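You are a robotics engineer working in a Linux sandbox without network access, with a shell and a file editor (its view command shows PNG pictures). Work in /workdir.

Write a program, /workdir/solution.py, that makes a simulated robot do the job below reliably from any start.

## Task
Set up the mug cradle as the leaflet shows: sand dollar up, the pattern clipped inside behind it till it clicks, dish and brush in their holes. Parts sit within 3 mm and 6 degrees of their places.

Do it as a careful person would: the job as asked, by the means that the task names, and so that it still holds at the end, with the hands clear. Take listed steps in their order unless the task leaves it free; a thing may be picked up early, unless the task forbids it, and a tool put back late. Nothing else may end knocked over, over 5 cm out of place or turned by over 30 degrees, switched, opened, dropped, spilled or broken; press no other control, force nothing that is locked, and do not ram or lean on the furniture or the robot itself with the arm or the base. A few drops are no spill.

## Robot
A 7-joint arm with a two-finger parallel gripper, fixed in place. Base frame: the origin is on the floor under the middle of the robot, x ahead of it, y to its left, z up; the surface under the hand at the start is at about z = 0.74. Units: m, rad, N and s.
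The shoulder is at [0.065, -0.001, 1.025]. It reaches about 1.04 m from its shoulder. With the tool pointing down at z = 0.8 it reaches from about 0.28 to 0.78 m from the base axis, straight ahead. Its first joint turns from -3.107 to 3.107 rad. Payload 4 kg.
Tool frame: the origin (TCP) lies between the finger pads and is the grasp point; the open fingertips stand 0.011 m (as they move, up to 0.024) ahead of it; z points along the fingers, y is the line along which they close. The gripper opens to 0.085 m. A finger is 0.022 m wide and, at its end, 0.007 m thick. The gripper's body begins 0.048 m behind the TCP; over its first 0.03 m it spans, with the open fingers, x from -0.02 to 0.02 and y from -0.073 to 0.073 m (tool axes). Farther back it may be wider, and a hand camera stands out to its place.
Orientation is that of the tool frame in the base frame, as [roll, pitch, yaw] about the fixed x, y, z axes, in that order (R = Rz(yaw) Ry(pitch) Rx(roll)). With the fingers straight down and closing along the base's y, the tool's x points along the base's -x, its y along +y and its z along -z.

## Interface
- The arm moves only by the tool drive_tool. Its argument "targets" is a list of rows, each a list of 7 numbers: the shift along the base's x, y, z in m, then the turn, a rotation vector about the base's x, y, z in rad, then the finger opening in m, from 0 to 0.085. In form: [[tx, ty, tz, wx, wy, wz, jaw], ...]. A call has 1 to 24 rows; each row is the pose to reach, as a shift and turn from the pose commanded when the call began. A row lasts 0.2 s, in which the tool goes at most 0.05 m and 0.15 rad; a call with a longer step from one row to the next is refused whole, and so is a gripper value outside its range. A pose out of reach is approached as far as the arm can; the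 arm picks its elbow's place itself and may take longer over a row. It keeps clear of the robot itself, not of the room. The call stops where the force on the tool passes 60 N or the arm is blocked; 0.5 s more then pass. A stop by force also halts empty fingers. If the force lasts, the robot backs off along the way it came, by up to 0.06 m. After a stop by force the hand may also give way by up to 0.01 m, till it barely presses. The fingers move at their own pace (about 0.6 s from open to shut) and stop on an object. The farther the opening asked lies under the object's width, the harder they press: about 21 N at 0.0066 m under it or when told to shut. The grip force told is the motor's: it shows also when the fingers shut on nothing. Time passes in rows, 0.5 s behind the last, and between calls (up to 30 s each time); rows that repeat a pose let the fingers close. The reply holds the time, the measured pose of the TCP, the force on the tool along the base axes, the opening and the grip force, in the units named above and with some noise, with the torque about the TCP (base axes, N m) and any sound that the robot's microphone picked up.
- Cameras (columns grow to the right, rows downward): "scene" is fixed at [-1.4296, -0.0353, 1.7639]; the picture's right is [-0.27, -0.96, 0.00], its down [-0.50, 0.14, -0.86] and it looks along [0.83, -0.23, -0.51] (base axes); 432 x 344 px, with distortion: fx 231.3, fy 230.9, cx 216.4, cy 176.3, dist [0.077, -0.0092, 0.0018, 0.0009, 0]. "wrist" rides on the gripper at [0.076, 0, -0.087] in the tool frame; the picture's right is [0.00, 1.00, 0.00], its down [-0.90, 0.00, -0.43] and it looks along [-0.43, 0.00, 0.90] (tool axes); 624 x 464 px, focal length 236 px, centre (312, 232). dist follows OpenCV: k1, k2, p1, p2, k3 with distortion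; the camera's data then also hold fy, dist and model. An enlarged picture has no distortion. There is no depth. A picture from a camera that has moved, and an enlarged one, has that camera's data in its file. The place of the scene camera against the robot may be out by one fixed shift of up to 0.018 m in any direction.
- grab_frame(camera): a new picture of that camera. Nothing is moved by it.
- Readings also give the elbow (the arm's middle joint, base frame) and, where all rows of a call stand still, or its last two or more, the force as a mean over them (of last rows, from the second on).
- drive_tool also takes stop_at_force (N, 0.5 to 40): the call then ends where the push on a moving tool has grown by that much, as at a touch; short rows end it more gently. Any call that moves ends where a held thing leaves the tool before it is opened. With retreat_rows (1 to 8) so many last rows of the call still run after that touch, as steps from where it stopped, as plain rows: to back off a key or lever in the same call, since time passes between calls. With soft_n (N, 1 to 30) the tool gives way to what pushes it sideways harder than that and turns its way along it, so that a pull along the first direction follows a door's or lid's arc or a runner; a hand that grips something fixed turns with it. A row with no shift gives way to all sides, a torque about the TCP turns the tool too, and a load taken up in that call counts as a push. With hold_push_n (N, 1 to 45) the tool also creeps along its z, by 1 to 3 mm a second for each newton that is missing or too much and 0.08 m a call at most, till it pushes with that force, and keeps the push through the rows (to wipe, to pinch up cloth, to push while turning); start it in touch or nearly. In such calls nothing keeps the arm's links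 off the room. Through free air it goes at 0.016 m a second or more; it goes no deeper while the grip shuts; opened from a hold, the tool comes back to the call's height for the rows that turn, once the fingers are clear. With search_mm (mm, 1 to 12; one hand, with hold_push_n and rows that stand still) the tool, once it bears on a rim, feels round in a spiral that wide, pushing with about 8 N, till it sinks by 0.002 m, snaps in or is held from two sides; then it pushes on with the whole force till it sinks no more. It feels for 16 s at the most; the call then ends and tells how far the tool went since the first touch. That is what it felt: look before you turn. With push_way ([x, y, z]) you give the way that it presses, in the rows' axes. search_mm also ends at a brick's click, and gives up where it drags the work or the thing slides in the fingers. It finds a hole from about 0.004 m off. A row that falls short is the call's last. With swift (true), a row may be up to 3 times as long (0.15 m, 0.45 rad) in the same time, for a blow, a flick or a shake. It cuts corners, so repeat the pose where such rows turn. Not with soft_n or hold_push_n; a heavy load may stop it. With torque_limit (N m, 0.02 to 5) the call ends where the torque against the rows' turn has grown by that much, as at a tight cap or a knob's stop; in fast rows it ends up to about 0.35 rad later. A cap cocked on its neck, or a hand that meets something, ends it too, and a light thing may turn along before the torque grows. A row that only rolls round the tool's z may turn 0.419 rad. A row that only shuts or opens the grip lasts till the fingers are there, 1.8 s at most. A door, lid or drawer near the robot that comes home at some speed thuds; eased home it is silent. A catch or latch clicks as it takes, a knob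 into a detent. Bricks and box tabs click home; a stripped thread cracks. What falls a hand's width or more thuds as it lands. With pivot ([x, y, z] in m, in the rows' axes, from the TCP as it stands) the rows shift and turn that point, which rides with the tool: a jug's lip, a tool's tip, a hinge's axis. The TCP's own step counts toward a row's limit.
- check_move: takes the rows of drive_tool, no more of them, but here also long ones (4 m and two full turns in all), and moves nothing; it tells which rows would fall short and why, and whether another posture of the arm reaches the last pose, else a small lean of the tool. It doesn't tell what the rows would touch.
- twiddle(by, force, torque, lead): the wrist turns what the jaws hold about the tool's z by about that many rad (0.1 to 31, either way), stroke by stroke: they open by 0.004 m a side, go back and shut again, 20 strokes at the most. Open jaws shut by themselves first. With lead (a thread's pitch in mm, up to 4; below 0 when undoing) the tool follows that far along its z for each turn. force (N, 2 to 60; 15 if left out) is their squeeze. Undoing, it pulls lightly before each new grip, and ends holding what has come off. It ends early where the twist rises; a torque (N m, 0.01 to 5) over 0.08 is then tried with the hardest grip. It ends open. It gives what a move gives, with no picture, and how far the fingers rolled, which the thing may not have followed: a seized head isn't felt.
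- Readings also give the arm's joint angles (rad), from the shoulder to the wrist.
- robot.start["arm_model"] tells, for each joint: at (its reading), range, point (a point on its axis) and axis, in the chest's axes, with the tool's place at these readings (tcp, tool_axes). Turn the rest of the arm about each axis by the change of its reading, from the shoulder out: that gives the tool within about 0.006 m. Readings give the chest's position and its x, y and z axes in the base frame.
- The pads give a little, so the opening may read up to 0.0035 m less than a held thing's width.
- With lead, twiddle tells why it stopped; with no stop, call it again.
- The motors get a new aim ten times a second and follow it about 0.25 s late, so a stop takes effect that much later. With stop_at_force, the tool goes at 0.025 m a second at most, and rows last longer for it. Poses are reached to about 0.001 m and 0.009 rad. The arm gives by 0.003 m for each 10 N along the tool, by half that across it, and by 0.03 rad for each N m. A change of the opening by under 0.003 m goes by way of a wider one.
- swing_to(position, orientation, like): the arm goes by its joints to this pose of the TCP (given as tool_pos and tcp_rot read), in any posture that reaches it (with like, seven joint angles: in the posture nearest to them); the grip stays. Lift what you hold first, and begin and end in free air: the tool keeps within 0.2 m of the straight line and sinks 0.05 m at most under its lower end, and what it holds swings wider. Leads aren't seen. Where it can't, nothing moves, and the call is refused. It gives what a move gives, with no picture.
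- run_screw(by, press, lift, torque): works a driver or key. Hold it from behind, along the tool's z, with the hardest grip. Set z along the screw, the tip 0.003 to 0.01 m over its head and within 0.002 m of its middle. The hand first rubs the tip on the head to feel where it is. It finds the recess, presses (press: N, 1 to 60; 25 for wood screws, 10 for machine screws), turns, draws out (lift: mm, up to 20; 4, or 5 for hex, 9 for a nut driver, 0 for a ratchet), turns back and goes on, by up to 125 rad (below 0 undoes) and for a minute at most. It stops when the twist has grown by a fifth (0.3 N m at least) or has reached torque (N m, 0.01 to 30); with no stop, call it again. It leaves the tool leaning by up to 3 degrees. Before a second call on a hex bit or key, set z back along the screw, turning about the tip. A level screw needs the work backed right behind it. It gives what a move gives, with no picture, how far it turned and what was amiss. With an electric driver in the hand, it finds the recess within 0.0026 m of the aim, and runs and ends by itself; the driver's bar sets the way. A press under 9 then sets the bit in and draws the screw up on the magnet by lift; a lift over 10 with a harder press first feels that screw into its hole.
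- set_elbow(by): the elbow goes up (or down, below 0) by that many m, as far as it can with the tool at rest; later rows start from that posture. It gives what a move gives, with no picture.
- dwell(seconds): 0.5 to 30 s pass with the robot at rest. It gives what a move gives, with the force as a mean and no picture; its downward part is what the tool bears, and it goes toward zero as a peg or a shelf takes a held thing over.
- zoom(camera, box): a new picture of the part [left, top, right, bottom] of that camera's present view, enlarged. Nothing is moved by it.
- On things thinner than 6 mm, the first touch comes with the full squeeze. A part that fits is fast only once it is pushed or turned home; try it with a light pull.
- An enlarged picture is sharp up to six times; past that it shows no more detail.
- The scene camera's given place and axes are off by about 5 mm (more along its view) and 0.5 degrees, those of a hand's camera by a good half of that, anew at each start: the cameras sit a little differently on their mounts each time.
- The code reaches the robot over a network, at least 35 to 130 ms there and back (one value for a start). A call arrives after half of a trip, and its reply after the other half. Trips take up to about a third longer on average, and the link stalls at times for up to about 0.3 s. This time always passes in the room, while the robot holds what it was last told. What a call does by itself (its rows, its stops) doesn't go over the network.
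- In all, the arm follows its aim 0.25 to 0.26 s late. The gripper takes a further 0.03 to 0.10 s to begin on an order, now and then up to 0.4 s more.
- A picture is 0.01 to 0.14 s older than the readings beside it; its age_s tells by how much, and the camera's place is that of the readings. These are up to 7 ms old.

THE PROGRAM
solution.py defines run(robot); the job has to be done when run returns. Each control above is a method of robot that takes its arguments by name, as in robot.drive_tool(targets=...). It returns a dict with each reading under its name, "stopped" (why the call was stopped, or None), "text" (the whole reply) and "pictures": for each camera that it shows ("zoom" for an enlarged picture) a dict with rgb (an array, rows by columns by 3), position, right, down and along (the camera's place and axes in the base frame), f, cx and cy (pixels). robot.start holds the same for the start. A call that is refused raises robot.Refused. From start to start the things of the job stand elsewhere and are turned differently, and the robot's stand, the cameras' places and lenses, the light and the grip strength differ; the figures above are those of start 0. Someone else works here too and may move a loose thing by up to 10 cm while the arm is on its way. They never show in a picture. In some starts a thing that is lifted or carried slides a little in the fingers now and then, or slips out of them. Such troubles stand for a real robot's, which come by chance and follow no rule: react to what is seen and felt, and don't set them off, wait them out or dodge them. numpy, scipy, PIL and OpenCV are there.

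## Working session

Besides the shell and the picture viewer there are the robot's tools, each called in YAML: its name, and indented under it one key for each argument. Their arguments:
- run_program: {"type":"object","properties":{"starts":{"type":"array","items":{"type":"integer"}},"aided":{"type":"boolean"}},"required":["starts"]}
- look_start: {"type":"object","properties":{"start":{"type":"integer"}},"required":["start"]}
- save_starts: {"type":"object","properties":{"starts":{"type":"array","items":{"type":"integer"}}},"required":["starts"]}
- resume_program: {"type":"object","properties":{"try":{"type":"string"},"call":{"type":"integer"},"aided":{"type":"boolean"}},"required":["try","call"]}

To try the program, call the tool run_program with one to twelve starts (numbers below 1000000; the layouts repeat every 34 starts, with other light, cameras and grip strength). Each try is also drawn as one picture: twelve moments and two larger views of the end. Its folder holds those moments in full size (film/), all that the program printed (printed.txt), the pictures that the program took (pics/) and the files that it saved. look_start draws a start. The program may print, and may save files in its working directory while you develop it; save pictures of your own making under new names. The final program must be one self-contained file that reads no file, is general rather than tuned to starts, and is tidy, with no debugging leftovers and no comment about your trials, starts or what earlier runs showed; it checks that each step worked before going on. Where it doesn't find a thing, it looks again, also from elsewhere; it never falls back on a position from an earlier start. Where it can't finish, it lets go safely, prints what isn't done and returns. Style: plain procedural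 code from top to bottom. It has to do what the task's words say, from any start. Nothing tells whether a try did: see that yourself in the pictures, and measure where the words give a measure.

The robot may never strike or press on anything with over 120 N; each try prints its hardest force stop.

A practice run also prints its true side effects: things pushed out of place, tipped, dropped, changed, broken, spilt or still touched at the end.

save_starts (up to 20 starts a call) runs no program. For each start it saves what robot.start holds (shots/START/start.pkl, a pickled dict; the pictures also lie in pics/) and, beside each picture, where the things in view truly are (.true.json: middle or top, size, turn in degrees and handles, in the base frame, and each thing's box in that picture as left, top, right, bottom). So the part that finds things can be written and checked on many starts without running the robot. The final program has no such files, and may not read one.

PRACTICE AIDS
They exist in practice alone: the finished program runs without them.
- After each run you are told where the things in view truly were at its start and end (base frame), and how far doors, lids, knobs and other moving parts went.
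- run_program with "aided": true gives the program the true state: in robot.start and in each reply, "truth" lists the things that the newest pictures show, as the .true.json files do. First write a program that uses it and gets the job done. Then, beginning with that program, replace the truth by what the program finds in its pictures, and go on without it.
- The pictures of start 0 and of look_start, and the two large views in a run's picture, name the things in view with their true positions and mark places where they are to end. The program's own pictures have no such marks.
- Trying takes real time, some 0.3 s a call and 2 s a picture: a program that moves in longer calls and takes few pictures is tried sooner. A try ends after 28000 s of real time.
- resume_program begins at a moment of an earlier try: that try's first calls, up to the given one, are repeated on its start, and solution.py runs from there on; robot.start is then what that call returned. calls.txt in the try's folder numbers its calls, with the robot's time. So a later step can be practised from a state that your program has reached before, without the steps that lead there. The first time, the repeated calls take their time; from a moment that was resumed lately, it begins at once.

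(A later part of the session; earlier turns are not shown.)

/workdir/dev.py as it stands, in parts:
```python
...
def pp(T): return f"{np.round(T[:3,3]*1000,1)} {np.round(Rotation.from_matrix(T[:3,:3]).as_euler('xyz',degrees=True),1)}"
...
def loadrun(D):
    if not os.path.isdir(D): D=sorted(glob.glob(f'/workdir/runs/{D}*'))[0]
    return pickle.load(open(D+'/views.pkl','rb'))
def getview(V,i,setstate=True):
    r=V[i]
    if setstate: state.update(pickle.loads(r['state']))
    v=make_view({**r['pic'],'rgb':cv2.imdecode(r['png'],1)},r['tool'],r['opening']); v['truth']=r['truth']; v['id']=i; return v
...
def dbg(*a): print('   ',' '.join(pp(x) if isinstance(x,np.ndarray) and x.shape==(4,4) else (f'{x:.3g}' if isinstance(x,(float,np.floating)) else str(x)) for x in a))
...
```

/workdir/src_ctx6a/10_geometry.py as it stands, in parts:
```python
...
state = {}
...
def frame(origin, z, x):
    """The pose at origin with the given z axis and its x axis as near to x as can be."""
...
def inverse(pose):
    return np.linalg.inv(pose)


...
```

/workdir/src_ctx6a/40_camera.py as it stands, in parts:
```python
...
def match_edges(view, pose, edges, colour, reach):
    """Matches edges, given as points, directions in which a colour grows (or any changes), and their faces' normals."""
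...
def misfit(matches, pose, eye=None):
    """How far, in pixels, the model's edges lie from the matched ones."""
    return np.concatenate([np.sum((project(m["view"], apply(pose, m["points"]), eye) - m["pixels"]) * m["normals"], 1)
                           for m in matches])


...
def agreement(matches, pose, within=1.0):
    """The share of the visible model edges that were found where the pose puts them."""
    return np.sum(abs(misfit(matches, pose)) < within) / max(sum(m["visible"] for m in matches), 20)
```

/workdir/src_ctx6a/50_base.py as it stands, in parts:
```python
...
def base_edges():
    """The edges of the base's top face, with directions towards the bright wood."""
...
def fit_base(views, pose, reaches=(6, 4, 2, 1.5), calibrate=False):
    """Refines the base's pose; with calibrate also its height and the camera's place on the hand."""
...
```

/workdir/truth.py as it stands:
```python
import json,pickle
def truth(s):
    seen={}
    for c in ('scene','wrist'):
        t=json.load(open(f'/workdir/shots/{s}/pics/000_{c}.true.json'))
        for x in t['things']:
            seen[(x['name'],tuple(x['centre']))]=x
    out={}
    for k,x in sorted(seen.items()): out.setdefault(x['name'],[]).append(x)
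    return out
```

```bash
cd /workdir && cat src/80*
```

```text
# ---------------------------------------------------------------- picking and placing

def fit_resting(views, name, pose):
    """Fits a part that rests about at a pose; a mug on the saddles can only slide along them and roll."""
    kind = KINDS[name]
    views = [uncovered(view, [name, "clip stand", *(("mug", "clip") if name in ("mug", "clip") else ())]) for view in views]
    if on_saddles(name):
        return fit_part(views, kind, pose, (0.6, 0.3, 4, 0.3, 0.3, 3), pose)
    spin = 3 if kind not in MUGS and (SYMMETRY[kind] <= 2 or pose[2, 2] < 0.7) else 0
    return fit_part(views, kind, pose, (3, 3, 0, 0, 0, spin), shift(apply(pose, marks(kind)[0].mean(0))))


def look_at_part(robot, name, pose):
    """The corrected pose of a resting part, or None where it is not seen there."""
    fitted, share = fit_resting([snap(robot, part_corners(name, pose))], name, pose)
    dbg("look at", name, inverse(pose) @ fitted, share)
    return fitted if share > 0.4 and gap(pose, fitted)[0] < (0.012 if share > 0.7 else 0.006) else None


def come_over(robot, tool, joints):
    """Travels to a pose in a posture like the given one."""
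    tool = eased(tool)
    joints = solve_joints(tool, joints)
    if joints is not None:
        travel(robot, tool, joints)
        raise_elbow(robot)
    if gap(state["tool"], tool) @ np.array([1, 0.1]) > 0.01:
        raise Trouble("the place is out of reach")


def back_off(robot, kind, pose):
    start = state["aim"]
    first, second = way_out(kind, pose, start)
    drive(robot, line(start, first, 0.008) + line(first, second, 0.02) + [second] * 2)


def close_in(robot, name, pose, grip):
    """Brings the open fingers round a part and shuts them; gives the part's pose, or None where that fails."""
    arrive(robot, way_out(KINDS[name], pose, pose @ grip.pose)[0], 0.015)
    if grip.opening - grip.width < 0.015:
        pose = look_at_part(robot, name, pose)
    if pose is None or (feel(robot, true_aim(pose @ grip.pose)) and gap(state["tool"], pose @ grip.pose)[0] > 3 * MM):
        return None
    if KINDS[name] not in RODS or not upright(pose):
        pose = look_at_part(robot, name, pose)
    if pose is not None:
        move(robot, true_aim(pose @ grip.pose))
        set_jaw(robot, 0)
        dbg("gripped", state["opening"], state["force"])
        if abs(state["opening"] - grip.width + MM) < 3 * MM:
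            return pose
        set_jaw(robot, grip.opening)
    return None


def take(robot, name, way):
    """Takes hold of a part, checking by sight and by touch that it is where it was."""
    kind, pose, grip = KINDS[name], way["start"], way["grip"]
    state["jaw"] = grip.opening
    state["misses"].append(pose @ grip.pose)
    come_over(robot, way_out(kind, pose, pose @ grip.pose)[1], way["start joints"])
    seen = look_at_part(robot, name, pose)
    if seen is not None:
        seen = close_in(robot, name, seen, grip)
        if seen is None:
            back_off(robot, kind, pose)
    if seen is None:
        state["lost"].add(name)
        raise Trouble(f"the {name} is not where it was")
    held = inverse(state["tool"]) @ seen
    state.update(held=name, way=way, grip=shift(-Y * (held @ grip.pose)[1, 3]) @ held, origin=seen, boards=np.zeros((0, 3)))
    state["first grip"] = state["grip"]
    del state["seen"][name], state["misses"][-1]


def fit_held_clip(view):
    """Fits the clip in the fingers, from which it can only droop or slide out; a pose that hides the card proves little."""
    taken, hinge, best = state["tool"] @ state["first grip"], shift(Z * 28 * MM), (-np.inf, None, 0)
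    for droop, slip in np.ndindex(6, 2):
        guess = taken @ hinge @ turn(X * droop * 3 * DEG) @ inverse(hinge) @ shift(-Z * slip * 4 * MM)
        pivot = guess @ frame(Z * 9 * MM, towards_camera(view, guess, Z * 9 * MM), X)
        pose, share = fit_part([view], "clip", guess, (0.3, 2, 0, 1, 0.3, 0.3), pivot, (8, 4, 2.5))
        edges = sum(match["visible"] for match in match_part(view, "clip", pose, 4, 0))
        sag = rotvec_of(inverse(taken) @ pose)[0] / DEG
        best = max(best, ((share - 0.7) * edges - max(sag, -4 * sag) - 5 * slip, pose, share), key=lambda fit: fit[0])
    return best[1:]


def look_in_hand(robot):
    """Corrects the place of the held part between the fingers, where it may have slid or sagged; a rod does not show that."""
    kind, tool, pose = KINDS[state["held"]], state["tool"], state["tool"] @ state["grip"]
    if kind in RODS:
        return
    view = snap(robot, part_corners(state["held"], pose, 0.02))
    if kind == "clip":
        fitted, share = fit_held_clip(view)
    elif kind in MUGS:
        fits = [fit_part([view], kind, shift(-Z * drop * MM) @ pose, (3, 1, 3, 2, 4, 2), tool) for drop in (0, 6, 12)]
        fitted, share = max(fits, key=lambda fit: fit[1] - 15 * gap(fit[0], pose)[0])
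    else:
        guesses = [tool @ turn(Y * sag * DEG) @ state["grip"] for sag in (0, -8, 8, -20, 20)]
        fitted, share = max((fit_part([view], kind, guess, (3, 0.2, 3, 0.5, 8, 0.5), tool) for guess in guesses), key=lambda fit: fit[1])
    dbg("in hand", inverse(pose) @ fitted, share)
    if share > 0.4:
        state["grip"] = inverse(tool) @ fitted


def lift(robot):
    low, high = shift(Z * 0.016) @ state["aim"], eased(shift(Z * 0.07) @ state["aim"])
    drive(robot, line(state["aim"], low, 0.004) + line(low, high, 0.018))


def carry(robot, way):
    """Takes the held part to its first stop over the seat, following the base if that has been moved."""
    lift(robot)
    for _ in range(3):
        seat = state["base"] @ way["end"]
        come_over(robot, way_in(KINDS[state["held"]], seat, seat @ inverse(state["grip"]))[1], way["end joints"])
        if not over_base(seat) or track_base([snap(robot, base_corners())]):
            return
        find_base(robot)
    raise Trouble("the cradle base does not stay in its place")


def lower(robot, pose, start, force):
    """Lowers the held part from that high over a pose until it bears; gives where it stopped, from the pose."""
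    tool = pose @ inverse(state["grip"])
    move(robot, true_aim(eased(shift(Z * start) @ tool)), 0.004)
    feel(robot, true_aim(eased(shift(Z * (start - MM)) @ tool)), force)
    feel(robot, true_aim(shift(-Z * 0.005) @ tool), force, 0.0017)
    return (state["tool"] @ state["grip"] - pose)[:3, 3]


def insert(robot, seat):
    """Feels the held part into its hole, trying after each touch on the rim where the hole is then likeliest.

    A touch beside the hole levels the part and tells how far it has slid in the fingers: it comes first, and again
    where the part sinks only halfway. Where a peg touches a little lower, its chamfer has dipped into the hole close by.
    """
    across = unit(np.cross(state["tool"][:3, 1], Z))
    aside = np.cross(Z, across)
    offsets, beside = level_grid(np.zeros(3), 9 * MM, 0.25 * MM), aside * 5 * MM
    belief = (1 + (offsets @ across / (2.2 * MM)) ** 2) ** -1.5 * (1 + (offsets @ aside / (1.1 * MM)) ** 2) ** -2.5
    offset, start, heights, home = beside, 0.045, [], 2.5 * MM
    for _ in range(32):
        stop = offset + lower(robot, shift(offset) @ seat, start, 4)
        dbg("   tap", np.array([stop @ across, stop @ aside, stop[2]]) * 1e3, state["force"])
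        start, halfway = HOLE_DEPTH + 3 * MM, stop[2] < 7 * MM
        if heights and stop[2] < home:
            state["grip"] = inverse(state["tool"]) @ seat
            return
        if heights and halfway:
            offset, heights, home = beside, [], 5.5 * MM
            continue
        if halfway or stop[2] > HOLE_DEPTH:
            state["grip"] = shift(state["tool"][2, :3] * (HOLE_DEPTH - stop[2])) @ state["grip"]
        if (state["tool"] @ (state["grip"] - state["first grip"]))[2, 3] > 12 * MM:
            break
        heights.append(state["tool"][2, 3])
        distance = np.linalg.norm((offsets - stop)[..., :2], axis=2) / MM
        if KINDS[state["held"]] == "peg":
            dip = (max(np.median(heights), heights[0] - 0.3 * MM) - heights[-1]) / MM
            belief *= 0.1 + np.exp(-((dip - np.clip(2.3 - distance, 0, 1.8)) / 0.7) ** 2)
        belief *= 1 - 0.95 * np.exp(-(distance / 0.9) ** 2)
        offset = offsets.reshape(-1, 3)[np.argmax(cv2.GaussianBlur(belief, (0, 0), 2.5))]
    raise Trouble(f"the {state['held']} does not go into its hole")


def hover(robot, pose, heights):
    """Holds the part over a pose at one height after another, going by how it is seen to sit in the fingers."""
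    for height in heights:
        look_in_hand(robot)
        arrive(robot, eased(shift(Z * height) @ pose @ inverse(state["grip"])), 0.008)
    look_in_hand(robot)


def set_down(robot, pose, force):
    """Lowers the held part till it bears in the given pose."""
    hover(robot, pose, (0.016, 0.012))
    stop = lower(robot, pose, 0.008, force)
    dbg("   set down", stop @ state["base"][:3, :3] * 1e3, state["force"])
    if stop[2] > 8 * MM:
        raise Trouble(f"the {state['held']} does not come down into its place")
    state["grip"] = inverse(state["tool"]) @ pose


def release(robot):
    name, pose = state["held"], state["tool"] @ state["grip"]
    state["held"], state["seen"][name] = None, pose
    set_jaw(robot, min(state["opening"] + (0.01 if name == "mug" else 0.02), WIDE))
    back_off(robot, KINDS[name], pose)


def push_clip(robot, seat, grip, first, limit):
    """Pushes the clip along the mug till it clicks or the force is at the limit; tells whether it bore on the wall.

    It bears down twice as hard as it pushes, or the mug would slide. The first stroke is that many mm long.
    """
    def at(down, depth):
        return seat @ shift(np.array([0, down, -depth]) * MM) @ grip

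    down, depth = first + 1, first - 1
    while True:
        drive(robot, line(state["aim"], at(down, depth), 0.0031) + [at(down, depth)] * 3)
        _, bearing_down, pushing = state["force"] @ seat[:3, :3] * [1, -1, 1]
        dbg("   push", depth, down, bearing_down, pushing, apply(inverse(seat), (state["tool"] @ inverse(grip))[:3, 3]) * 1e3)
        if state["clicked"] or max(pushing, bearing_down / 2 - 1.5, depth - 6) > limit or down > 8 + bearing_down:
            break
        share = np.clip(0.4 + (2 * pushing - bearing_down) / 9, 0.1, 0.9)
        down, depth = down + 3 * share, depth + 3 * (1 - share)
    move(robot, at(-1, depth - 0.6 * pushing) if bearing_down > 3 else at(down, -17), 0.0025)
    return bearing_down > 3


def look_at_mug(robot):
    mug = look_at_part(robot, "mug", state["seen"]["mug"])
    if mug is None:
        state["lost"].add("mug")
        raise Trouble("the mug is not where it was")
    state["seen"]["mug"] = mug


def hang_clip(robot):
    """Slides the card into the mug until the clip's leg is felt to bear on the outside of the wall."""
    for higher in (0, 1.5 * MM, 3 * MM):
        look_in_hand(robot)
        for stop, low in ((1, 5 * MM), (0, 0)):
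            look_at_mug(robot)
            seat = seat_of("clip") @ shift(-Y * higher)
            arrive(robot, way_in("clip", seat, seat @ shift(Y * low) @ CLIP_ENTRY @ inverse(state["grip"]))[stop], 0.01)
        look_in_hand(robot)
        grip = inverse(state["grip"])
        move(robot, seat @ shift(Z * 3 * MM) @ CLIP_ENTRY @ grip, 0.002)
        if push_clip(robot, seat, grip, 0.5, 3):
            return
        for stop, step in zip(way_in("clip", seat, seat @ CLIP_ENTRY @ grip), (0.003, 0.008)):
            arrive(robot, stop, step)
    raise Trouble("the clip does not go onto the rim")


def click_clip(robot):
    """Pushes the hanging clip home with the shut fingertips, which also pushes the mug back a little."""
    seat = seat_of("clip")
    way = plan("clip", seat, seat, pushes())
    if way["cost"] == np.inf:
        raise Trouble("the clip is out of the fingertips' reach")
    push = way["grip"].pose
    dbg("PLAN push", way["cost"], push, way["start joints"])
    come_over(robot, way_out("clip", seat, seat @ push)[1], way["start joints"])
    look_at_mug(robot)
    seat = seat_of("clip")
    if look_at_part(robot, "clip", seat) is None:
        state["lost"].add("clip")
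        raise Trouble("the clip did not stay on the rim")
    state["jaw"] = 0
    ready = seat @ push @ shift(-Z * 0.012)
    arrive(robot, ready)
    move(robot, ready @ shift(Z * 0.009), 0.003)
    push_clip(robot, seat, push, 8, 16)
    move(robot, ready, 0.003)
    state["jaw"] = OPENINGS["clip"]
    back_off(robot, "clip", seat)
    state["seen"]["mug"] = state["seen"]["mug"] @ shift(-Z * 3 * MM)
    look_at_mug(robot)
    state["seen"]["clip"] = seat_of("clip")
    if not state["clicked"]:
        raise Trouble("the clip does not click")


# ---------------------------------------------------------------- checking the work

def seat_of(name):
    return state["seen"]["mug"] @ CLIP_SEAT if name == "clip" else state["base"] @ SEATS[name]


def nearest_seat(name, pose):
    return min(likenesses(KINDS[name], seat_of(name)), key=lambda twin: gap(twin, pose)[1])


def near_seat(name, distance, angle):
    """Whether a part was last seen that near, in mm and degrees, to its place."""
    if name in state["lost"] or name not in state["seen"]:
        return False
    kind, pose = KINDS[name], state["seen"][name]
    seat = nearest_seat(name, pose)
    turned = gap(seat, pose)[1] if SYMMETRY[kind] <= 2 else angle_between(seat[:3, 2], pose[:3, 2])
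    return np.linalg.norm(apply(pose - seat, middle_of(kind))) < distance * MM and turned < angle * DEG


def on_saddles(name):
    return name in MUGS and near_seat(name, 20, 15)


def mug_in_cradle():
    return any(map(on_saddles, MUGS))


def done(name):
    """Whether a step is done, in its first tries with a margin.

    Saddles that lean under the mug are righted by bedding it anew; pegs that it has pushed over wait for that.
    """
    distance, angle = (2, 3.7) if state["tries"][name] < 3 else (2.9, 5.5)
    if name == "mug":
        return near_seat(name, distance + 0.6, angle) or (on_saddles(name) and near_seat("clip", 8, 15))
    if name == "clipped mug":
        return near_seat(name, distance - 0.2, angle) and all(near_seat(saddle, distance + 0.4, angle) for saddle in PARTS[:2])
    if name in PARTS[:4] and mug_in_cradle() and (KINDS[name] == "saddle" or not done("clipped mug")):
        return True
    return name != "clip" and near_seat(name, distance, angle)


def steps():
    """The leaflet's steps; mug and clip count as one thing for as long as the clip is fast."""
    seen, lost = state["seen"], state["lost"]
    old, new = MUGS if state["clicked"] else MUGS[::-1]
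    if old in seen:
        seen[new] = seen.pop(old)
        seen["clip"] = seen[new] @ CLIP_SEAT
        if old in lost:
            lost ^= {old, new}
    if not state["clicked"]:
        return PARTS
    seen.pop("clip", None)
    return [*PARTS[:4], "clipped mug", *PARTS[6:]]


def fit_in_hole(views, name):
    """Fits a part that stands in its hole, where saddles and pegs may lean a little."""
    kind, seat = KINDS[name], seat_of(name)
    views = [uncovered(view, [name]) for view in views]
    guesses = [seat] + [seat @ turn(axis * 5 * DEG) for axis in {"saddle": (Y, -Y), "peg": (X, -X, Y, -Y)}.get(kind, ())]
    spread = (0.5, 0.5, 1, *{"saddle": (1, 3, 1), "peg": (3, 3, 0), "dish": (1, 1, 0), "brush": (0.2, 0.2, 0)}[kind])
    return max((fit_part(views, kind, guess, spread, seat) for guess in guesses), key=lambda fit: fit[1])


def inspect(robot):
    """Measures from three sides how the parts sit on the base; one that the mug hides stays as it was last seen."""
    names = [name for name in steps() if name != "clip" and near_seat(name, 20, 15)]
    hidden = PARTS[:4] * mug_in_cradle()
    for _ in range(3):
        middle = apply(state["base"], [-0.08, 0, 0.04])
        views = look_round(robot, middle, 0.3, np.vstack([base_corners()] + [part_corners(name, seat_of(name)) for name in names]))
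        if track_base(views):
            break
        find_base(robot)
    for name in names:
        pose, share = fit_resting(views, name, state["seen"][name]) if name in MUGS else fit_in_hole(views, name)
        dbg("inspect", name, inverse(seat_of(name)) @ pose, share)
        if share > (0.48 if name in hidden else 0.4):
            state["seen"][name] = pose
        elif name not in hidden:
            state["lost"].add(name)


def slide(robot, name, touch, step, joints):
    """Sets the shut fingertips on a fallen part and draws it along."""
    dbg("SLIDE", touch, step * 1e3)
    state["jaw"] = 0
    come_over(robot, shift(Z * 0.07) @ touch, joints)
    arrive(robot, shift(Z * 0.014) @ touch, 0.012)
    if feel(robot, shift(-Z * 0.005) @ touch, 2.5, 0.0017):
        move(robot, shift(-Z * 2.3 * MM) @ state["aim"])
        dbg("  pressing", state["force"])
        feel(robot, shift(step) @ state["aim"], 12)
        dbg("  slid", state["force"])
        state["seen"][name] = shift(step) @ state["seen"][name]
    lift(robot)
    study(robot, name)


def fetch(robot, name):
    """Takes hold of a part with a grip that suits the place where it is to go."""
    if not near_seat(name, 20, 15) and (name in ("mug", "clip", "brush") or not upright(state["seen"][name])):
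        study(robot, name)
        if name == "clip":
            note_clip_stand()
        elif name == "mug":
            state["cleared"].append(state["seen"][name][:3, 3])
        elif KINDS[name] in ("saddle", "peg", "brush") and not upright(state["seen"][name]) and (way := plan_slide(name)):
            slide(robot, name, *way)
    way = choose_way(name, seat_of(name))
    dbg("PLAN", name, way["stopover"], way["cost"], way["grip"].pose, way["start joints"], way["end joints"])
    take(robot, name, way)


def straighten(robot, name):
    """Pushes a peg that leans in its hole upright with the side of the shut fingers."""
    cost, joints, (end, beside, over) = plan_nudge(name)
    dbg("PLAN straighten", cost, end)
    state["jaw"] = 0
    come_over(robot, over, joints)
    arrive(robot, beside, 0.012)
    feel(robot, true_aim(end), 4, 0.002)
    drive(robot, line(state["aim"], beside, 0.005) + line(beside, over, 0.02))
    state["seen"][name] = seat_of(name)


def deliver(robot, name):
    """Brings the held part to its place and lets it go."""
    way = state["way"]
    if name in MUGS and gap(state["tool"] @ state["grip"], seat_of(name))[0] < 0.03:
        arrive(robot, shift(Z * 0.014) @ state["aim"], 0.004)
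    else:
        carry(robot, way)
    end = state["base"] @ way["end"]
    if way["stopover"]:
        set_down(robot, end, 2.5)
    elif name == "clip":
        hang_clip(robot)
    elif name in MUGS:
        set_down(robot, end, 6 if name == "mug" else 3)
    else:
        if KINDS[name] == "saddle" and not upright(state["origin"]):
            hover(robot, end, (0.04, 0.03))
        insert(robot, end)
    release(robot)


def install(robot, name):
    """One try at a step of the leaflet."""
    if name in state["lost"]:
        find(robot, name)
    if KINDS[name] == "peg" and mug_in_cradle() and near_seat(name, 8, 15):
        straighten(robot, name)
    elif not done(name) and not (name == "clip" and near_seat(name, 8, 15)):
        if not state["held"]:
            fetch(robot, name)
        deliver(robot, name)
        if state["way"]["stopover"]:
            return
    if name == "clip":
        click_clip(robot)
    glance = name == "dish" or (name in PARTS[:3] and not near_seat("handle peg", 8, 15))
    if not glance or look_at_part(robot, name, state["seen"][name]) is None:
        inspect(robot)


def put_back(robot):
    """Sets the held part down where it was taken from."""
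    origin = state["origin"]
    lift(robot)
    come_over(robot, shift(Z * 0.08) @ origin @ inverse(state["grip"]), state["way"]["start joints"])
    if state["held"] == "clip":
        hover(robot, origin @ shift(Y * 8 * MM), (0.075, 0.016))
    if upright(origin) and state["held"] in HOLES and 3 * MM < origin[2, 3] - state["table"] < 14 * MM:
        insert(robot, origin)
    else:
        set_down(robot, origin, 3)
    release(robot)


def let_go(robot):
    """Leaves the hand empty and clear of the work."""
    if state["held"]:
        feel(robot, shift(-Z * 0.3) @ state["aim"], 3)
        release(robot)
    lift(robot)


def attempt(robot, action, *arguments):
    """Runs an action and tells whether it went through."""
    try:
        action(robot, *arguments)
    except (Trouble, robot.Refused) as trouble:
        dbg("TROUBLE", trouble)
        print(f"Trouble: {trouble}.")
        return False
    return True


def open_steps():
    return [name for name in steps() if not done(name)]


def next_step():
    """The first open step, passing over those that are nearly right and have had all their tries."""
    names = [name for name in open_steps() if state["tries"][name] < MOST_TRIES or not near_seat(name, 6, 10)]
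    name = state["held"] or next(iter(names), None)
    return name if name and state["tries"][name] < MOST_TRIES else None


def run(robot):
    begin(robot)
    if any(attempt(robot, survey) for _ in range(3)):
        for name in sorted(state["lost"]):
            attempt(robot, find, name)
        while name := next_step():
            state["tries"][name] += 1
            if not attempt(robot, install, name) and state["held"] and state["tries"][name] % 2 == 0:
                attempt(robot, put_back)
    attempt(robot, let_go)
    print(f"Not done: {', '.join(open_steps())}." if open_steps() else "The cradle is set up.")
```

```bash
cd /workdir && head -20 runs/044_start118/dbg.txt | cut -c1-200; grep -h "\] base" runs/04[0-4]*/dbg.txt | sed -E 's/  */ /g' | cut -c1-160 | tail -50
```

```text
[c1 v0] travel 20 0 0.2888 [ 1.1  -0.27  0.    1.89  0.1   1.13 -0.25]
[c3 v1] first sight 0.6948 [312.4 374.7 760. ] [   0.    -0.  -141.4] 0.9667
[c6 v4] travel 17 0 0.1118 [ 0.26  0.6   0.    1.65 -0.6   1.27  1.96]
[c8 v5] travel 16 0 0.1113 [ 0.36  0.11  0.    1.86  0.02  0.82 -0.06]
[c11 v7] travel 16 0 0.1119 [ 1.63  0.71  0.    1.43  0.53  1.42 -1.99]
[c13 v8]    ! ['out of reach, approached as far as the arm can: row 1']
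[c14 v8] travel 15 0 0.1128 [ 1.55  0.49  0.    1.23  0.02  1.28 -0.12]
[c17 v10] base [313.5 376.8 759.9] [   0.    -0.  -141.7] 0.8859 [ 76.5  -1.3 -91.4] [-25.3   0.1  90.2]
[c17 v10] detect rear saddle [ 50.  649.5 740. ] [  0.    0.  141.3] 0.9565
[c17 v10] detect front saddle [ 97.5 611.4 740. ] [ -0.    0.  141.2] 0.9963
[c17 v10] detect foot peg [194.5 611.5 740. ] [ 0.  0. -0.] 1
[c17 v10] detect handle peg [119.  516.1 740. ] [ 0. -0. -0.] 1
[c17 v10] detect mug [508.9 215.6 759.8] [  0.   -0.1 165.5] 0.9083
[c17 v10] detect clip [641.5 225.4 843.7] [ -5.1   0.1 -33. ] 0.7438
[c17 v10] detect dish [470.8 108.9 763.8] [0. 0. 0.] 0.9708
[c17 v10] detect brush [547.2  61.4 746. ] [-0.  0. -0.] 0.7382
[c17 v10] PLAN rear saddle False 1.604 [  0.  -28.6  45.3] [180.  15.  90.] [ 1.54  1.12  0.    0.6  -0.16  1.62 -0.63] [ 0.88  0.64  0.01  1.62 -0.35  0.86 -1.54]
[c17 v10] travel 8 0 0.0137 [ 1.54  1.12  0.    0.6  -0.16  1.62 -0.63]
[c19 v11] look at rear saddle [ 0.4 -0.5  0. ] [ 0.  -0.  -0.1] 0.6233
[c22 v12] look at rear saddle [-0.  -0.9  0. ] [ 0.  -0.   0.1] 0.5311
[c17 v10] base [352.1 451.3 759.9] [ -0. 0. -45.] 0.9953 [ 78.4 -0.4 -88.4] [-25.6 -0.1 90. ]
[c17 v10] base [409.3 437.8 759.9] [ 0. -0. -134.4] 0.9986 [ 75.1 -0. -85.6] [-25.4 -0.1 89.6]
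[c17 v10] base [327.3 411.1 759.9] [ -0. -0. -149.7] 0.998 [ 74.6 -0.1 -88. ] [-25.3 0.2 89.8]
[c19 v11] base [468.3 70.4 759.9] [ -0. 0. -89.9] 0.9979 [ 76.3 1.6 -87.7] [-25.5 0. 89.7]
[c17 v10] base [443. 81.9 759.9] [ 0. -0. -92.6] 0.9979 [ 78.8 1.1 -91. ] [-25.5 0.2 90.4]
[c17 v10] base [347.5 403.8 759.9] [ 0. -0. -50.6] 0.996 [ 73.7 3. -85.9] [-25.3 -0.2 90. ]
[c18 v10] base [332.2 561.1 759.9] [ -0. -0. -131.8] 0.9946 [ 76.4 0.3 -79.3] [-25.7 -0.1 89.8]
[c17 v10] base [419.7 391.1 759.9] [ -0. -0. -34.8] 0.9919 [ 78.6 -2.2 -89.9] [-25.5 -0.1 89.9]
[c19 v10] base [387.3 415.9 759.9] [ -0. -0. -45.] 0.998 [ 80.3 -1.1 -90.8] [-25.7 -0.1 90.1]
[c17 v10] base [434.1 194.9 759.8] [ 0. -0. -92.] 0.9965 [ 76.9 -0.1 -88.1] [-25.4 -0.1 89.7]
[c17 v10] base [410.6 453.5 759.9] [ -0. -0. 132.4] 0.9959 [ 75.3 -3.8 -83.5] [-25.7 0. 89.9]
[c21 v12] base [468. 69.8 760. ] [ 0. -0. -90.] 0.9264 [ 79. 0.2 -83.8] [-25.2 0.3 89.6]
[c17 v10] base [316.9 415.9 759.8] [ 0. -0. -45.] 0.9966 [ 77.8 0.6 -89.5] [-25.5 -0.2 89.7]
[c16 v10] base [252.6 430.8 759.9] [-0. -0. 69.5] 0.9774 [ 78.2 3.8 -94. ] [-25.2 0.4 89.8]
[c16 v10] base [332.4 420.2 759.9] [ -0. -0. -127.4] 0.9953 [ 74.4 -0.8 -84.2] [-25.3 -0.1 90.1]
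[c16 v10] base [259.8 390.9 759.9] [ -0. -0. 131.7] 0.9922 [ 73.2 -0.3 -86.3] [-25.6 0.1 89.9]
[c17 v10] base [352.4 380.4 759.9] [ 0. -0. -45.] 0.9924 [ 75.9 -1.1 -82.3] [-25.6 -0.1 89.5]
[c19 v11] base [352.2 380.3 759.9] [ 0. 0. -45.] 0.9751 [ 75.3 0.4 -86.3] [-25.5 0.2 90.3]
[c17 v10] base [313.5 376.8 759.9] [ 0. -0. -141.7] 0.8859 [ 76.5 -1.3 -91.4] [-25.3 0.1 90.2]
[c26 v13] base [352. 522.1 759.9] [ 0. -0. -45.] 0.998 [ 71.7 -2. -79.9] [-25.4 -0. 89.7]
```

```bash
cd /workdir && cat > t.py <<'E'
from dev import *
for R in ('044_start118','044_start111','044_start113'):
    V=loadrun(R)
    print(R)
    for i in range(14):
        print(i,V[i]['call'],V[i]['who'][-2:],V[i]['pic'].get('age_s'),round(V[i]['pic']['f']))
    print(V[5]['truth'][:3] if V[5]['truth'] else None)
E
python3 t.py | cut -c1-600; head -18 runs/044_start118/log.txt | cut -c1-220; cat src/60*
```

```text
044_start118
0 1 ['survey', 'first_sight'] 0.026 236
1 3 ['first_sight', 'overview'] 0.037 236
2 4 ['attempt', 'survey'] 0.039 596
3 5 ['attempt', 'survey'] 0.052 384
4 6 ['attempt', 'survey'] 0.032 381
5 8 ['attempt', 'survey'] 0.021 429
6 10 ['attempt', 'survey'] 0.029 482
7 11 ['attempt', 'survey'] 0.043 315
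8 13 ['attempt', 'survey'] 0.044 373
9 16 ['attempt', 'survey'] 0.027 531
10 17 ['attempt', 'survey'] 0.027 321
11 19 ['take', 'look_at_part'] 0.036 367
12 22 ['close_in', 'look_at_part'] 0.031 259
13 28 ['deliver', 'carry'] 0.052 255
[{'name': 'cradle base', 'centre': [0.313, 0.377, 0.75], 'size': [0.27, 0.21, 0.02], 'yaw': -142.0, 'tilt': 0, 'foot_top_z': [0.74, 0.76]}, {'name': 'notched saddle', 'centre': [0.05, 0.649, 0.779], 'size': [0.012, 0.12, 0.067], 'yaw': -39.0, 'tilt': 0, 'foot_top_z': [0.746, 0.813]}, {'name': 'red peg', 'centre': [0.118, 0.517, 0.787], 'size': [0.016, 0.016, 0.083], 'yaw': -39.0, 'tilt': 0, 'foot_top_z': [0.746, 0.829]}]
044_start111
0 1 ['survey', 'first_sight'] 0.033 236
1 3 ['first_sight', 'overview'] 0.036 236
2 5 ['first_sight', 'overview'] 0.028 236
3 7 ['first_sight', 'overview'] 0.032 236
4 8 ['attempt', 'survey'] 0.022 711
5 9 ['attempt', 'survey'] 0.046 384
6 10 ['attempt', 'survey'] 0.036 382
7 12 ['attempt', 'survey'] 0.038 385
8 14 ['attempt', 'survey'] 0.024 511
9 15 ['attempt', 'survey'] 0.037 315
10 17 ['attempt', 'survey'] 0.016 370
11 20 ['attempt', 'survey'] 0.04 466
12 21 ['attempt', 'survey'] 0.03 315
13 23 ['take', 'look_at_part'] 0.032 354
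[{'name': 'cradle base', 'centre': [0.468, 0.07, 0.75], 'size': [0.27, 0.21, 0.02], 'yaw': -90.0, 'tilt': 0, 'foot_top_z': [0.74, 0.76]}, {'name': 'notched saddle', 'centre': [0.44, 0.471, 0.779], 'size': [0.012, 0.12, 0.067], 'yaw': -78.0, 'tilt': 0, 'foot_top_z': [0.746, 0.813]}, {'name': 'red peg', 'centre': [0.408, 0.327, 0.787], 'size': [0.016, 0.016, 0.083], 'yaw': -78.0, 'tilt': 0, 'foot_top_z': [0.746, 0.829]}]
044_start113
0 1 ['survey', 'first_sight'] 0.094 236
1 3 ['first_sight', 'overview'] 0.081 236
2 4 ['attempt', 'survey'] 0.075 600
3 5 ['attempt', 'survey'] 0.075 383
4 6 ['attempt', 'survey'] 0.095 384
5 8 ['attempt', 'survey'] 0.092 374
6 10 ['attempt', 'survey'] 0.099 460
7 11 ['attempt', 'survey'] 0.089 315
8 13 ['attempt', 'survey'] 0.083 424
9 15 ['attempt', 'survey'] 0.087 528
10 16 ['attempt', 'survey'] 0.101 316
11 18 ['take', 'look_at_part'] 0.086 388
12 21 ['close_in', 'look_at_part'] 0.1 260
13 29 ['find', 'look_round'] 0.089 389
[{'name': 'cradle base', 'centre': [0.252, 0.431, 0.75], 'size': [0.27, 0.21, 0.02], 'yaw': 70.0, 'tilt': 0, 'foot_top_z': [0.74, 0.76]}, {'name': 'notched saddle', 'centre': [-0.026, 0.714, 0.779], 'size': [0.012, 0.12, 0.067], 'yaw': -36.0, 'tilt': 0, 'foot_top_z': [0.746, 0.813]}, {'name': 'red peg', 'centre': [0.048, 0.586, 0.787], 'size': [0.016, 0.016, 0.083], 'yaw': -36.0, 'tilt': 0, 'foot_top_z': [0.746, 0.829]}]
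1 grab_ 0 {'camera': 'wrist'}  attempt/survey/first_sight/snap
2 drive 22  t5.5 p[0.2288, 0.2738, 1.1301] F[-0.6, 0.3, 0.3] M[-0.01, 0.01, 0.04] o0.0854 g0.0 q[ 0.9 -0.3 -0.1  1.9  0.   1.1 -0.2]  ['mean force: [0.15, 0.23, -0.25]'] overview/look_from/travel/drive
3 grab_ 0 {'camera': 'wrist'}  survey/first_sight/overview/snap
4 zoom 0 {'camera': 'wrist', 'box': [188, 81, 435, 264]}  <genexpr>/attempt/survey/snap
5 zoom 0 {'camera': 'wrist', 'box': [241, 5, 624, 289]}  <genexpr>/attempt/survey/snap
6 zoom 0 {'camera': 'wrist', 'box': [0, 4, 386, 291]}  <genexpr>/attempt/survey/snap
7 drive 19  t10.6 p[0.4028, 0.2632, 0.9275] F[0.0, -0.2, 0.5] M[-0.01, 0.02, 0.01] o0.0854 g0.0 q[ 0.3  0.6  0.1  1.7 -0.6  1.3  2. ]  ['mean force: [0.42, -0.24, 0.04]'] survey/look_from/travel/drive
8 zoom 0 {'camera': 'wrist', 'box': [163, 44, 506, 299]}  <genexpr>/attempt/survey/snap
9 drive 18  t14.9 p[0.4748, 0.1552, 1.032] F[-0.6, -0.2, 0.0] M[0.0, -0.02, 0.0] o0.0854 g0.0 q[ 0.9  0.1  0.6  1.9 -0.1  0.8  0. ]  ['mean force: [0.12, 0.34, -0.02]'] survey/look_from/travel/drive
10 zoom 0 {'camera': 'wrist', 'box': [2, 169, 307, 396]}  <genexpr>/attempt/survey/snap
11 zoom 0 {'camera': 'wrist', 'box': [81, 0, 548, 347]}  <genexpr>/attempt/survey/snap
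12 drive 18  t19.3 p[0.1887, 0.4436, 0.9287] F[0.0, 0.8, -0.3] M[0.01, -0.01, -0.02] o0.0854 g0.2 q[ 2.   0.8  0.7  1.4  0.1  1.3 -1.6]  ['mean force: [-0.18, 0.18, -0.21]'] survey/look_from/travel/drive
13 zoom 0 {'camera': 'wrist', 'box': [96, 37, 489, 330]}  <genexpr>/attempt/survey/snap
14 set_e 0 {'by': 0.3} t21.1 p[0.1887, 0.4437, 0.9288] F[0.9, -0.7, -0.1] M[-0.01, 0.0, 0.0] o0.0854 g0.1 q[ 1.8  0.7  0.4  1.4  0.3  1.3 -1.8]  ['out of reach, approached as far as the arm can: row 1'] survey/look_from/
15 drive 17  t25.0 p[0.0745, 0.5536, 1.0444] F[-0.8, -0.2, 0.1] M[-0.01, -0.02, 0.01] o0.0854 g0.1 q[ 1.4  0.5 -0.2  1.2  0.1  1.3 -0.2]  ['mean force: [-0.42, -0.13, 0.08]'] survey/look_from/travel/drive
16 zoom 0 {'camera': 'wrist', 'box': [320, 163, 596, 369]}  <genexpr>/attempt/survey/snap
17 zoom 0 {'camera': 'wrist', 'box': [82, 0, 540, 341]}  <genexpr>/attempt/survey/snap
18 drive 10  t34.9 p[0.0311, 0.6258, 0.8584] F[0.0, 0.3, 0.0] M[-0.02, -0.01, 0.01] o0.0361 g0.1 q[ 1.5  1.1 -0.1  0.6 -0.   1.6 -0.7]  ['mean force: [-0.18, 0.21, -0.29]'] take/come_over/travel/drive
# ---------------------------------------------------------------- moving through free air

def obstacles(skip=()):
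    clouds = [apply(pose, surface_points(KINDS[name])) for name, pose in state["seen"].items() if name not in skip]
    return np.vstack(clouds + [np.zeros((1, 3))])


def hand_boxes(opening):
    """Boxes round fingers, knuckles, palm, camera and wrist, as low and high corners in the tool frame."""
    half, tip = opening / 2, fingertip(opening)
    wide = 0.06 + 0.15 * opening
    return np.array([[(-0.011, half, tip - 0.04), (0.011, half + 0.011, tip)],
                     [(-0.011, -half - 0.011, tip - 0.04), (0.011, -half, tip)],
                     [(-0.018, half, -0.048), (0.018, half + 0.031, tip - 0.038)],
                     [(-0.018, -half - 0.031, -0.048), (0.018, -half, tip - 0.038)],
                     [(-0.02, -wide, -0.11), (0.02, wide, -0.048)],
                     [(-0.038, -0.045, -0.15), (0.038, 0.045, -0.075)],
                     [(0.03, -0.045, -0.135), (0.098, 0.045, -0.075)],
                     [(-0.045, -0.045, -0.36), (0.045, 0.045, -0.15)]])


def headroom(points):
    """The height of points over the boards, and over the leaflet that leans behind the cradle."""
    offset = points - state["middle"]
    behind, aside = offset @ state["back"], offset @ np.cross(Z, state["back"])
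    leaflet = np.clip((behind - 0.17) * 1.37, 0, 0.28) * (abs(aside) < 0.28)
    return points[..., 2] - state["table"] - np.maximum(leaflet, BOARD_THICK)


def clearance(tool, opening, cloud, gripping=False):
    """How far the hand stays from the cloud and from what lies under it.

    The fingers may come nearer than the rest, and for gripping they may go down to the table.
    """
    boxes = hand_boxes(opening)
    corners = apply(tool, boxes[:, np.indices((2, 2, 2)).reshape(3, -1).T, np.arange(3)])
    heights = headroom(corners)
    if gripping:
        heights[:4] = corners[:4, :, 2] - state["table"]
    room = np.minimum(box_distances(boxes, apply(inverse(tool), cloud)), heights.min(1))
    return min(4 * max(room[:2].min(), 0), room[:2].min() + 8 * MM, room[2:].min())


def loaded_clearance(tool, cloud):
    """The clearance of the hand together with what it holds."""
    room = clearance(tool, max(state["opening"], state["jaw"]), cloud)
    if state["held"]:
        load, part = surface_points(KINDS[state["held"]]), tool @ state["grip"]
        bounds = np.array([[piece.min(0), piece.max(0)] for piece in body(KINDS[state["held"]])])
        room = min(room, box_distances(bounds, apply(inverse(part), cloud)).min(), headroom(apply(part, load)).min())
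    return room


def path_clearance(path):
    cloud = obstacles()
    return np.array([loaded_clearance(forward(joints)[0], cloud) for joints in path])


def raised(joints, height):
    """A posture like the given one with the TCP at least that high, drawn in or out as reach demands."""
    tool = forward(joints)[0]
    if tool[2, 3] >= height:
        return joints
    outward = unit((tool[:3, 3] - state["shoulder"]) * [1, 1, 0])
    for pull in (0, -0.03, 0.03, -0.06, 0.06, -0.1, -0.15):
        found = solve_joints(shift(Z * (height - tool[2, 3]) + outward * pull) @ tool, joints)
        if found is not None and found[3] > 0.3:
            return found
    return joints


def joint_path(corners, pace):
    """Postures through the corners, a row apart, with a gentle start and end."""
    fine = np.vstack([np.linspace(a, b, 12) for a, b in zip(corners, corners[1:])])
    tools = [forward(joints)[0] for joints in fine]
    steps = np.array([gap(a, b) for a, b in zip(tools, tools[1:])]) / [0.044, 0.135]
    rows = np.r_[0, np.cumsum(np.maximum(steps.max(1), abs(np.diff(fine, axis=0)).max(1) / 0.15))] / pace
    count = int(np.ceil(rows[-1])) + 2
    speed = np.minimum(1, np.minimum(np.arange(1, count + 1), np.arange(count, 0, -1)) / 3)
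    marks = np.cumsum(speed) / speed.sum() * rows[-1]
    return np.column_stack([np.interp(marks, rows, column) for column in fine.T])


def raise_elbow(robot):
    if abs(state["joints"][2] * np.sin(state["joints"][1])) > 0.4:
        check_hold(note(robot.set_elbow(by=0.3)))


def swing(robot, poses, path):
    """Follows a path by the joints, in stages; a stage that the robot refuses is driven instead."""
    ends = np.linspace(-1, len(path) - 1, len(path) // 8 + 2).astype(int)
    for last, row in zip(ends, ends[1:]):
        orientation = Rotation.from_matrix(poses[row][:3, :3]).as_euler("xyz").tolist()
        try:
            reply = note(robot.swing_to(position=poses[row][:3, 3].tolist(), orientation=orientation, like=path[row].tolist()))
            state["aim"] = state["tool"] if reply["stopped"] else poses[row]
            check_hold(reply)
        except robot.Refused:
            reply = drive(robot, line(state["aim"], poses[last + 1]) + poses[last + 2:row + 1])
        if reply["stopped"]:
            raise Trouble("the arm met something on its way")


def travel(robot, pose, joints):
    """Takes the tool over everything on the table to a pose, arriving in the given posture."""
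    raise_elbow(robot)
    start, best = state["joints"], (-1, None)
    ends = path_clearance([start, joints])
    for height in (0, 0.2, 0.26, 0.32, 0.38):
        level = state["table"] + height
        path = joint_path([start, raised(start, level), raised(joints, level), joints], 0.8 if state["held"] else 1)
        tips = np.array([forward(q)[0][:3, 3] for q in path])
        away = np.linalg.norm(tips[:, None] - [state["tool"][:3, 3], pose[:3, 3]], axis=2)
        margin = np.min(path_clearance(path) - np.minimum(0.04, (ends + 0.2 * away).min(1) - 0.003))
        if margin > best[0]:
            best = (margin, path)
        if margin > 0:
            break
    path = best[1]
    poses = [forward(q)[0] for q in path[:-1]] + [pose]
    dbg("travel", len(path), height, best[0], joints)
    if start[5] * joints[5] < 0:
        swing(robot, poses, path)
    elif drive(robot, poses + [pose] * 2)["stopped"]:
        raise Trouble("the arm met something on its way")
    elif gap(state["tool"], pose) @ np.array([1, 0.1]) > 0.006 or abs(state["joints"] - joints)[4:].max() > 2:
        nearest = int(np.argmin([gap(state["tool"], p) @ np.array([1, 0.3]) for p in poses]))
        swing(robot, poses[nearest:], path[nearest:])


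def effort(joints, origin):
    """The cost of going to a posture from another."""
    return strain(joints) + 0.15 * abs(joints - origin).max() + 0.6 * (joints[5] * origin[5] < 0)


def look_from(robot, place, target, roll=None):
    """Brings the camera to a place, or as near to it as it reaches, facing the target."""
    sight = inverse(frame(state["eye"][:3, 3], [-0.2, 0, 1], X))
    cloud, best = obstacles(), (np.inf, None, None)
    for pull in (0, 0.04, -0.04, 0.08, -0.08, 0.12, 0.18, -0.14, 0.26):
        origin = place - heading(bearing(place)) * pull
        for angle in np.arange(-180, 180, 20) * DEG:
            cost = 12 * abs(pull) + (0 if roll is None else abs(angle - roll))
            tool = frame(origin, target - origin, heading(bearing(place) + angle)) @ sight
            if cost < best[0] and loaded_clearance(tool, cloud) > 0.03:
                for joints in postures(tool):
                    best = min(best, (cost + effort(joints, state["joints"]), tool, joints), key=lambda way: way[0])
    if best[1] is None:
        raise Trouble("no place to look from is in reach")
    travel(robot, best[1], best[2])
```

```bash
cd /workdir && cat > t.py <<'E'
from dev import *
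for R,ids in (('044_start118',(2,5,6,8,9)),('044_start111',(4,7,8,10,11)),('044_start113',(2,5,6,8,9)),('044_start119',(5,8,9,11,12))):
    V=loadrun(R)
    vs=[getview(V,i) for i in ids]
    print(R,pp(state['eye']),pp(state['base']))
    eye0=state['eye'].copy()
    for rep in range(3):
        B,a=fit_base(vs,state['base'],(14,10,7,4,2,1.5),True); state['base']=B
        dbg(B,a,state['eye'])
        ms=[match_edges(v,B,base_edges(),[0.8,0.4,-0.2],3) for v in vs]
        print('     ',[ (round(agreement([m],B),2),round(float(np.sqrt(np.mean(misfit([m],B)**2))),2),m['visible']) for m in ms])
    for v,i in zip(vs,ids):
        p=V[i]['pic']; cam=frame(p['position'],p['along'],np.array(p['right']))
        print('   ',i,pp(inverse(eye0)@inverse(v['tool'])@cam))
E
python3 t.py | sed 's/np.float64//g' | cut -c1-220
```

```text
044_start118 [ 75.4  -0.3 -87.2] [-25.5   0.   90. ] [312.4 374.7 760. ] [   0.    -0.  -141.4]
    [313.5 376.8 759.9] [   0.    -0.  -141.7] 0.886 [ 76.5  -1.3 -91.4] [-25.3   0.1  90.2]
      [((0.48), 0.89, 330), ((1.0), 0.27, 330), ((1.0), 0.23, 238), ((1.0), 0.26, 330), ((1.0), 0.23, 260)]
    [313.4 376.8 759.8] [   0.     0.  -141.7] 0.886 [ 76.4  -1.3 -91.3] [-25.3   0.1  90.2]
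      [((0.48), 0.88, 330), ((1.0), 0.27, 330), ((1.0), 0.23, 238), ((1.0), 0.26, 330), ((1.0), 0.22, 260)]
    [313.4 376.8 759.7] [   0.     0.  -141.7] 0.886 [ 76.3  -1.3 -91.2] [-25.3   0.1  90.2]
      [((0.48), 0.88, 330), ((1.0), 0.28, 330), ((1.0), 0.23, 238), ((1.0), 0.26, 330), ((1.0), 0.22, 260)]
    2 [ 2.3 -1.4 -0.2] [ 0.2 -0.4 -0.1]
    5 [ 1.  -0.5 -0.4] [-0.   0.  -0.1]
    6 [ 1.1 -2.  -0.5] [ 0.1  0.1 -0. ]
    8 [ 0.3 -2.1 -0.1] [0.  0.1 0. ]
    9 [ 1.2 -0.6 -0.1] [ 0.   0.  -0.1]
044_start111 [ 76.4  -0.5 -86.9] [-25.5   0.   90. ] [461.3  71.4 760. ] [  0.   -0.  -90.2]
    [468.   69.8 760. ] [  0.  -0. -90.] 0.926 [ 79.    0.2 -83.8] [-25.2   0.3  89.6]
      [((0.99), 0.35, 330), ((1.0), 0.22, 330), ((0.98), 0.27, 221), ((1.0), 0.24, 330), ((0.56), 0.88, 214)]
    [468.   69.8 760. ] [  0.  -0. -90.] 0.926 [ 79.    0.2 -83.8] [-25.2   0.3  89.6]
      [((0.99), 0.35, 330), ((1.0), 0.22, 330), ((0.98), 0.27, 221), ((1.0), 0.24, 330), ((0.56), 0.88, 214)]
    [468.   69.8 760. ] [  0.  -0. -90.] 0.926 [ 79.    0.2 -83.8] [-25.2   0.3  89.6]
      [((0.99), 0.35, 330), ((1.0), 0.22, 330), ((0.98), 0.27, 221), ((1.0), 0.24, 330), ((0.55), 0.88, 214)]
    4 [ 1.2  0.1 -0.2] [-0.  -0.1 -0. ]
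    7 [ 0.6  0.5 -0.3] [-0. -0. -0.]
    8 [ 1.2 -0.4 -0.2] [-0.  0.  0.]
    10 [ 0.9 -0.8  0.2] [-0.1 -0.1 -0. ]
    11 [1.3 0.5 0.1] [-0.1 -0.   0. ]
044_start113 [ 75.7   0.3 -86.9] [-25.5   0.   90. ] [245.3 431.4 760. ] [-0.   0.  69.5]
    [252.6 430.8 759.9] [-0.  -0.  69.5] 0.977 [ 78.2   3.8 -94. ] [-25.2   0.4  89.8]
      [((1.0), 0.26, 330), ((0.99), 0.23, 330), ((1.0), 0.26, 200), ((1.0), 0.26, 330), ((0.88), 0.38, 224)]
    [252.5 430.8 759.8] [-0.  -0.  69.5] 0.977 [ 78.2   3.8 -93.9] [-25.2   0.4  89.8]
      [((1.0), 0.26, 330), ((0.99), 0.23, 330), ((1.0), 0.26, 200), ((1.0), 0.26, 330), ((0.88), 0.37, 224)]
    [252.5 430.8 759.7] [-0.  -0.  69.5] 0.977 [ 78.1   3.8 -93.9] [-25.2   0.4  89.8]
      [((1.0), 0.26, 330), ((0.99), 0.23, 330), ((1.0), 0.26, 200), ((1.0), 0.26, 330), ((0.88), 0.36, 224)]
    2 [ 0.1 -1.1 -0.7] [0. 0. 0.]
    5 [ 0.4 -0.6 -0.7] [ 0.  -0.1  0. ]
    6 [-0.3 -1.5 -0.4] [-0.   0.   0.1]
    8 [-0.5 -1.4 -0.5] [-0. -0. -0.]
    9 [ 0.6 -0.6 -0.5] [-0.  -0.   0.1]
044_start119 [ 75.6   0.1 -86.9] [-25.4   0.1  89.9] [355.9 524.7 760. ] [  0.    0.  -45.3]
    [352.  522.1 759.9] [  0.  -0. -45.] 0.998 [ 71.7  -2.  -79.9] [-25.4  -0.   89.7]
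      [((1.0), 0.33, 330), ((1.0), 0.28, 329), ((1.0), 0.27, 261), ((1.0), 0.2, 330), ((0.99), 0.29, 249)]
    [352.  522.1 759.8] [  0.  -0. -45.] 0.998 [ 71.6  -2.  -79.9] [-25.4  -0.   89.7]
      [((1.0), 0.33, 330), ((1.0), 0.28, 329), ((1.0), 0.26, 261), ((1.0), 0.2, 330), ((0.99), 0.29, 249)]
    [352.  522.1 759.7] [  0.  -0. -45.] 0.998 [ 71.6  -2.  -79.8] [-25.4  -0.   89.7]
      [((1.0), 0.33, 330), ((1.0), 0.28, 329), ((1.0), 0.26, 261), ((1.0), 0.21, 330), ((0.99), 0.29, 249)]
    5 [ 0.4 -1.2 -0.4] [ 0.  -0.2  0. ]
    8 [ 0.2 -0.8 -0.6] [-0.  -0.2 -0. ]
    9 [ 0.1 -1.3 -0.3] [-0.1 -0.2 -0. ]
    11 [-0.5 -1.5 -0.4] [-0.1 -0.2  0.1]
    12 [ 0.4 -1.1 -0.2] [-0.  -0.2  0. ]
```

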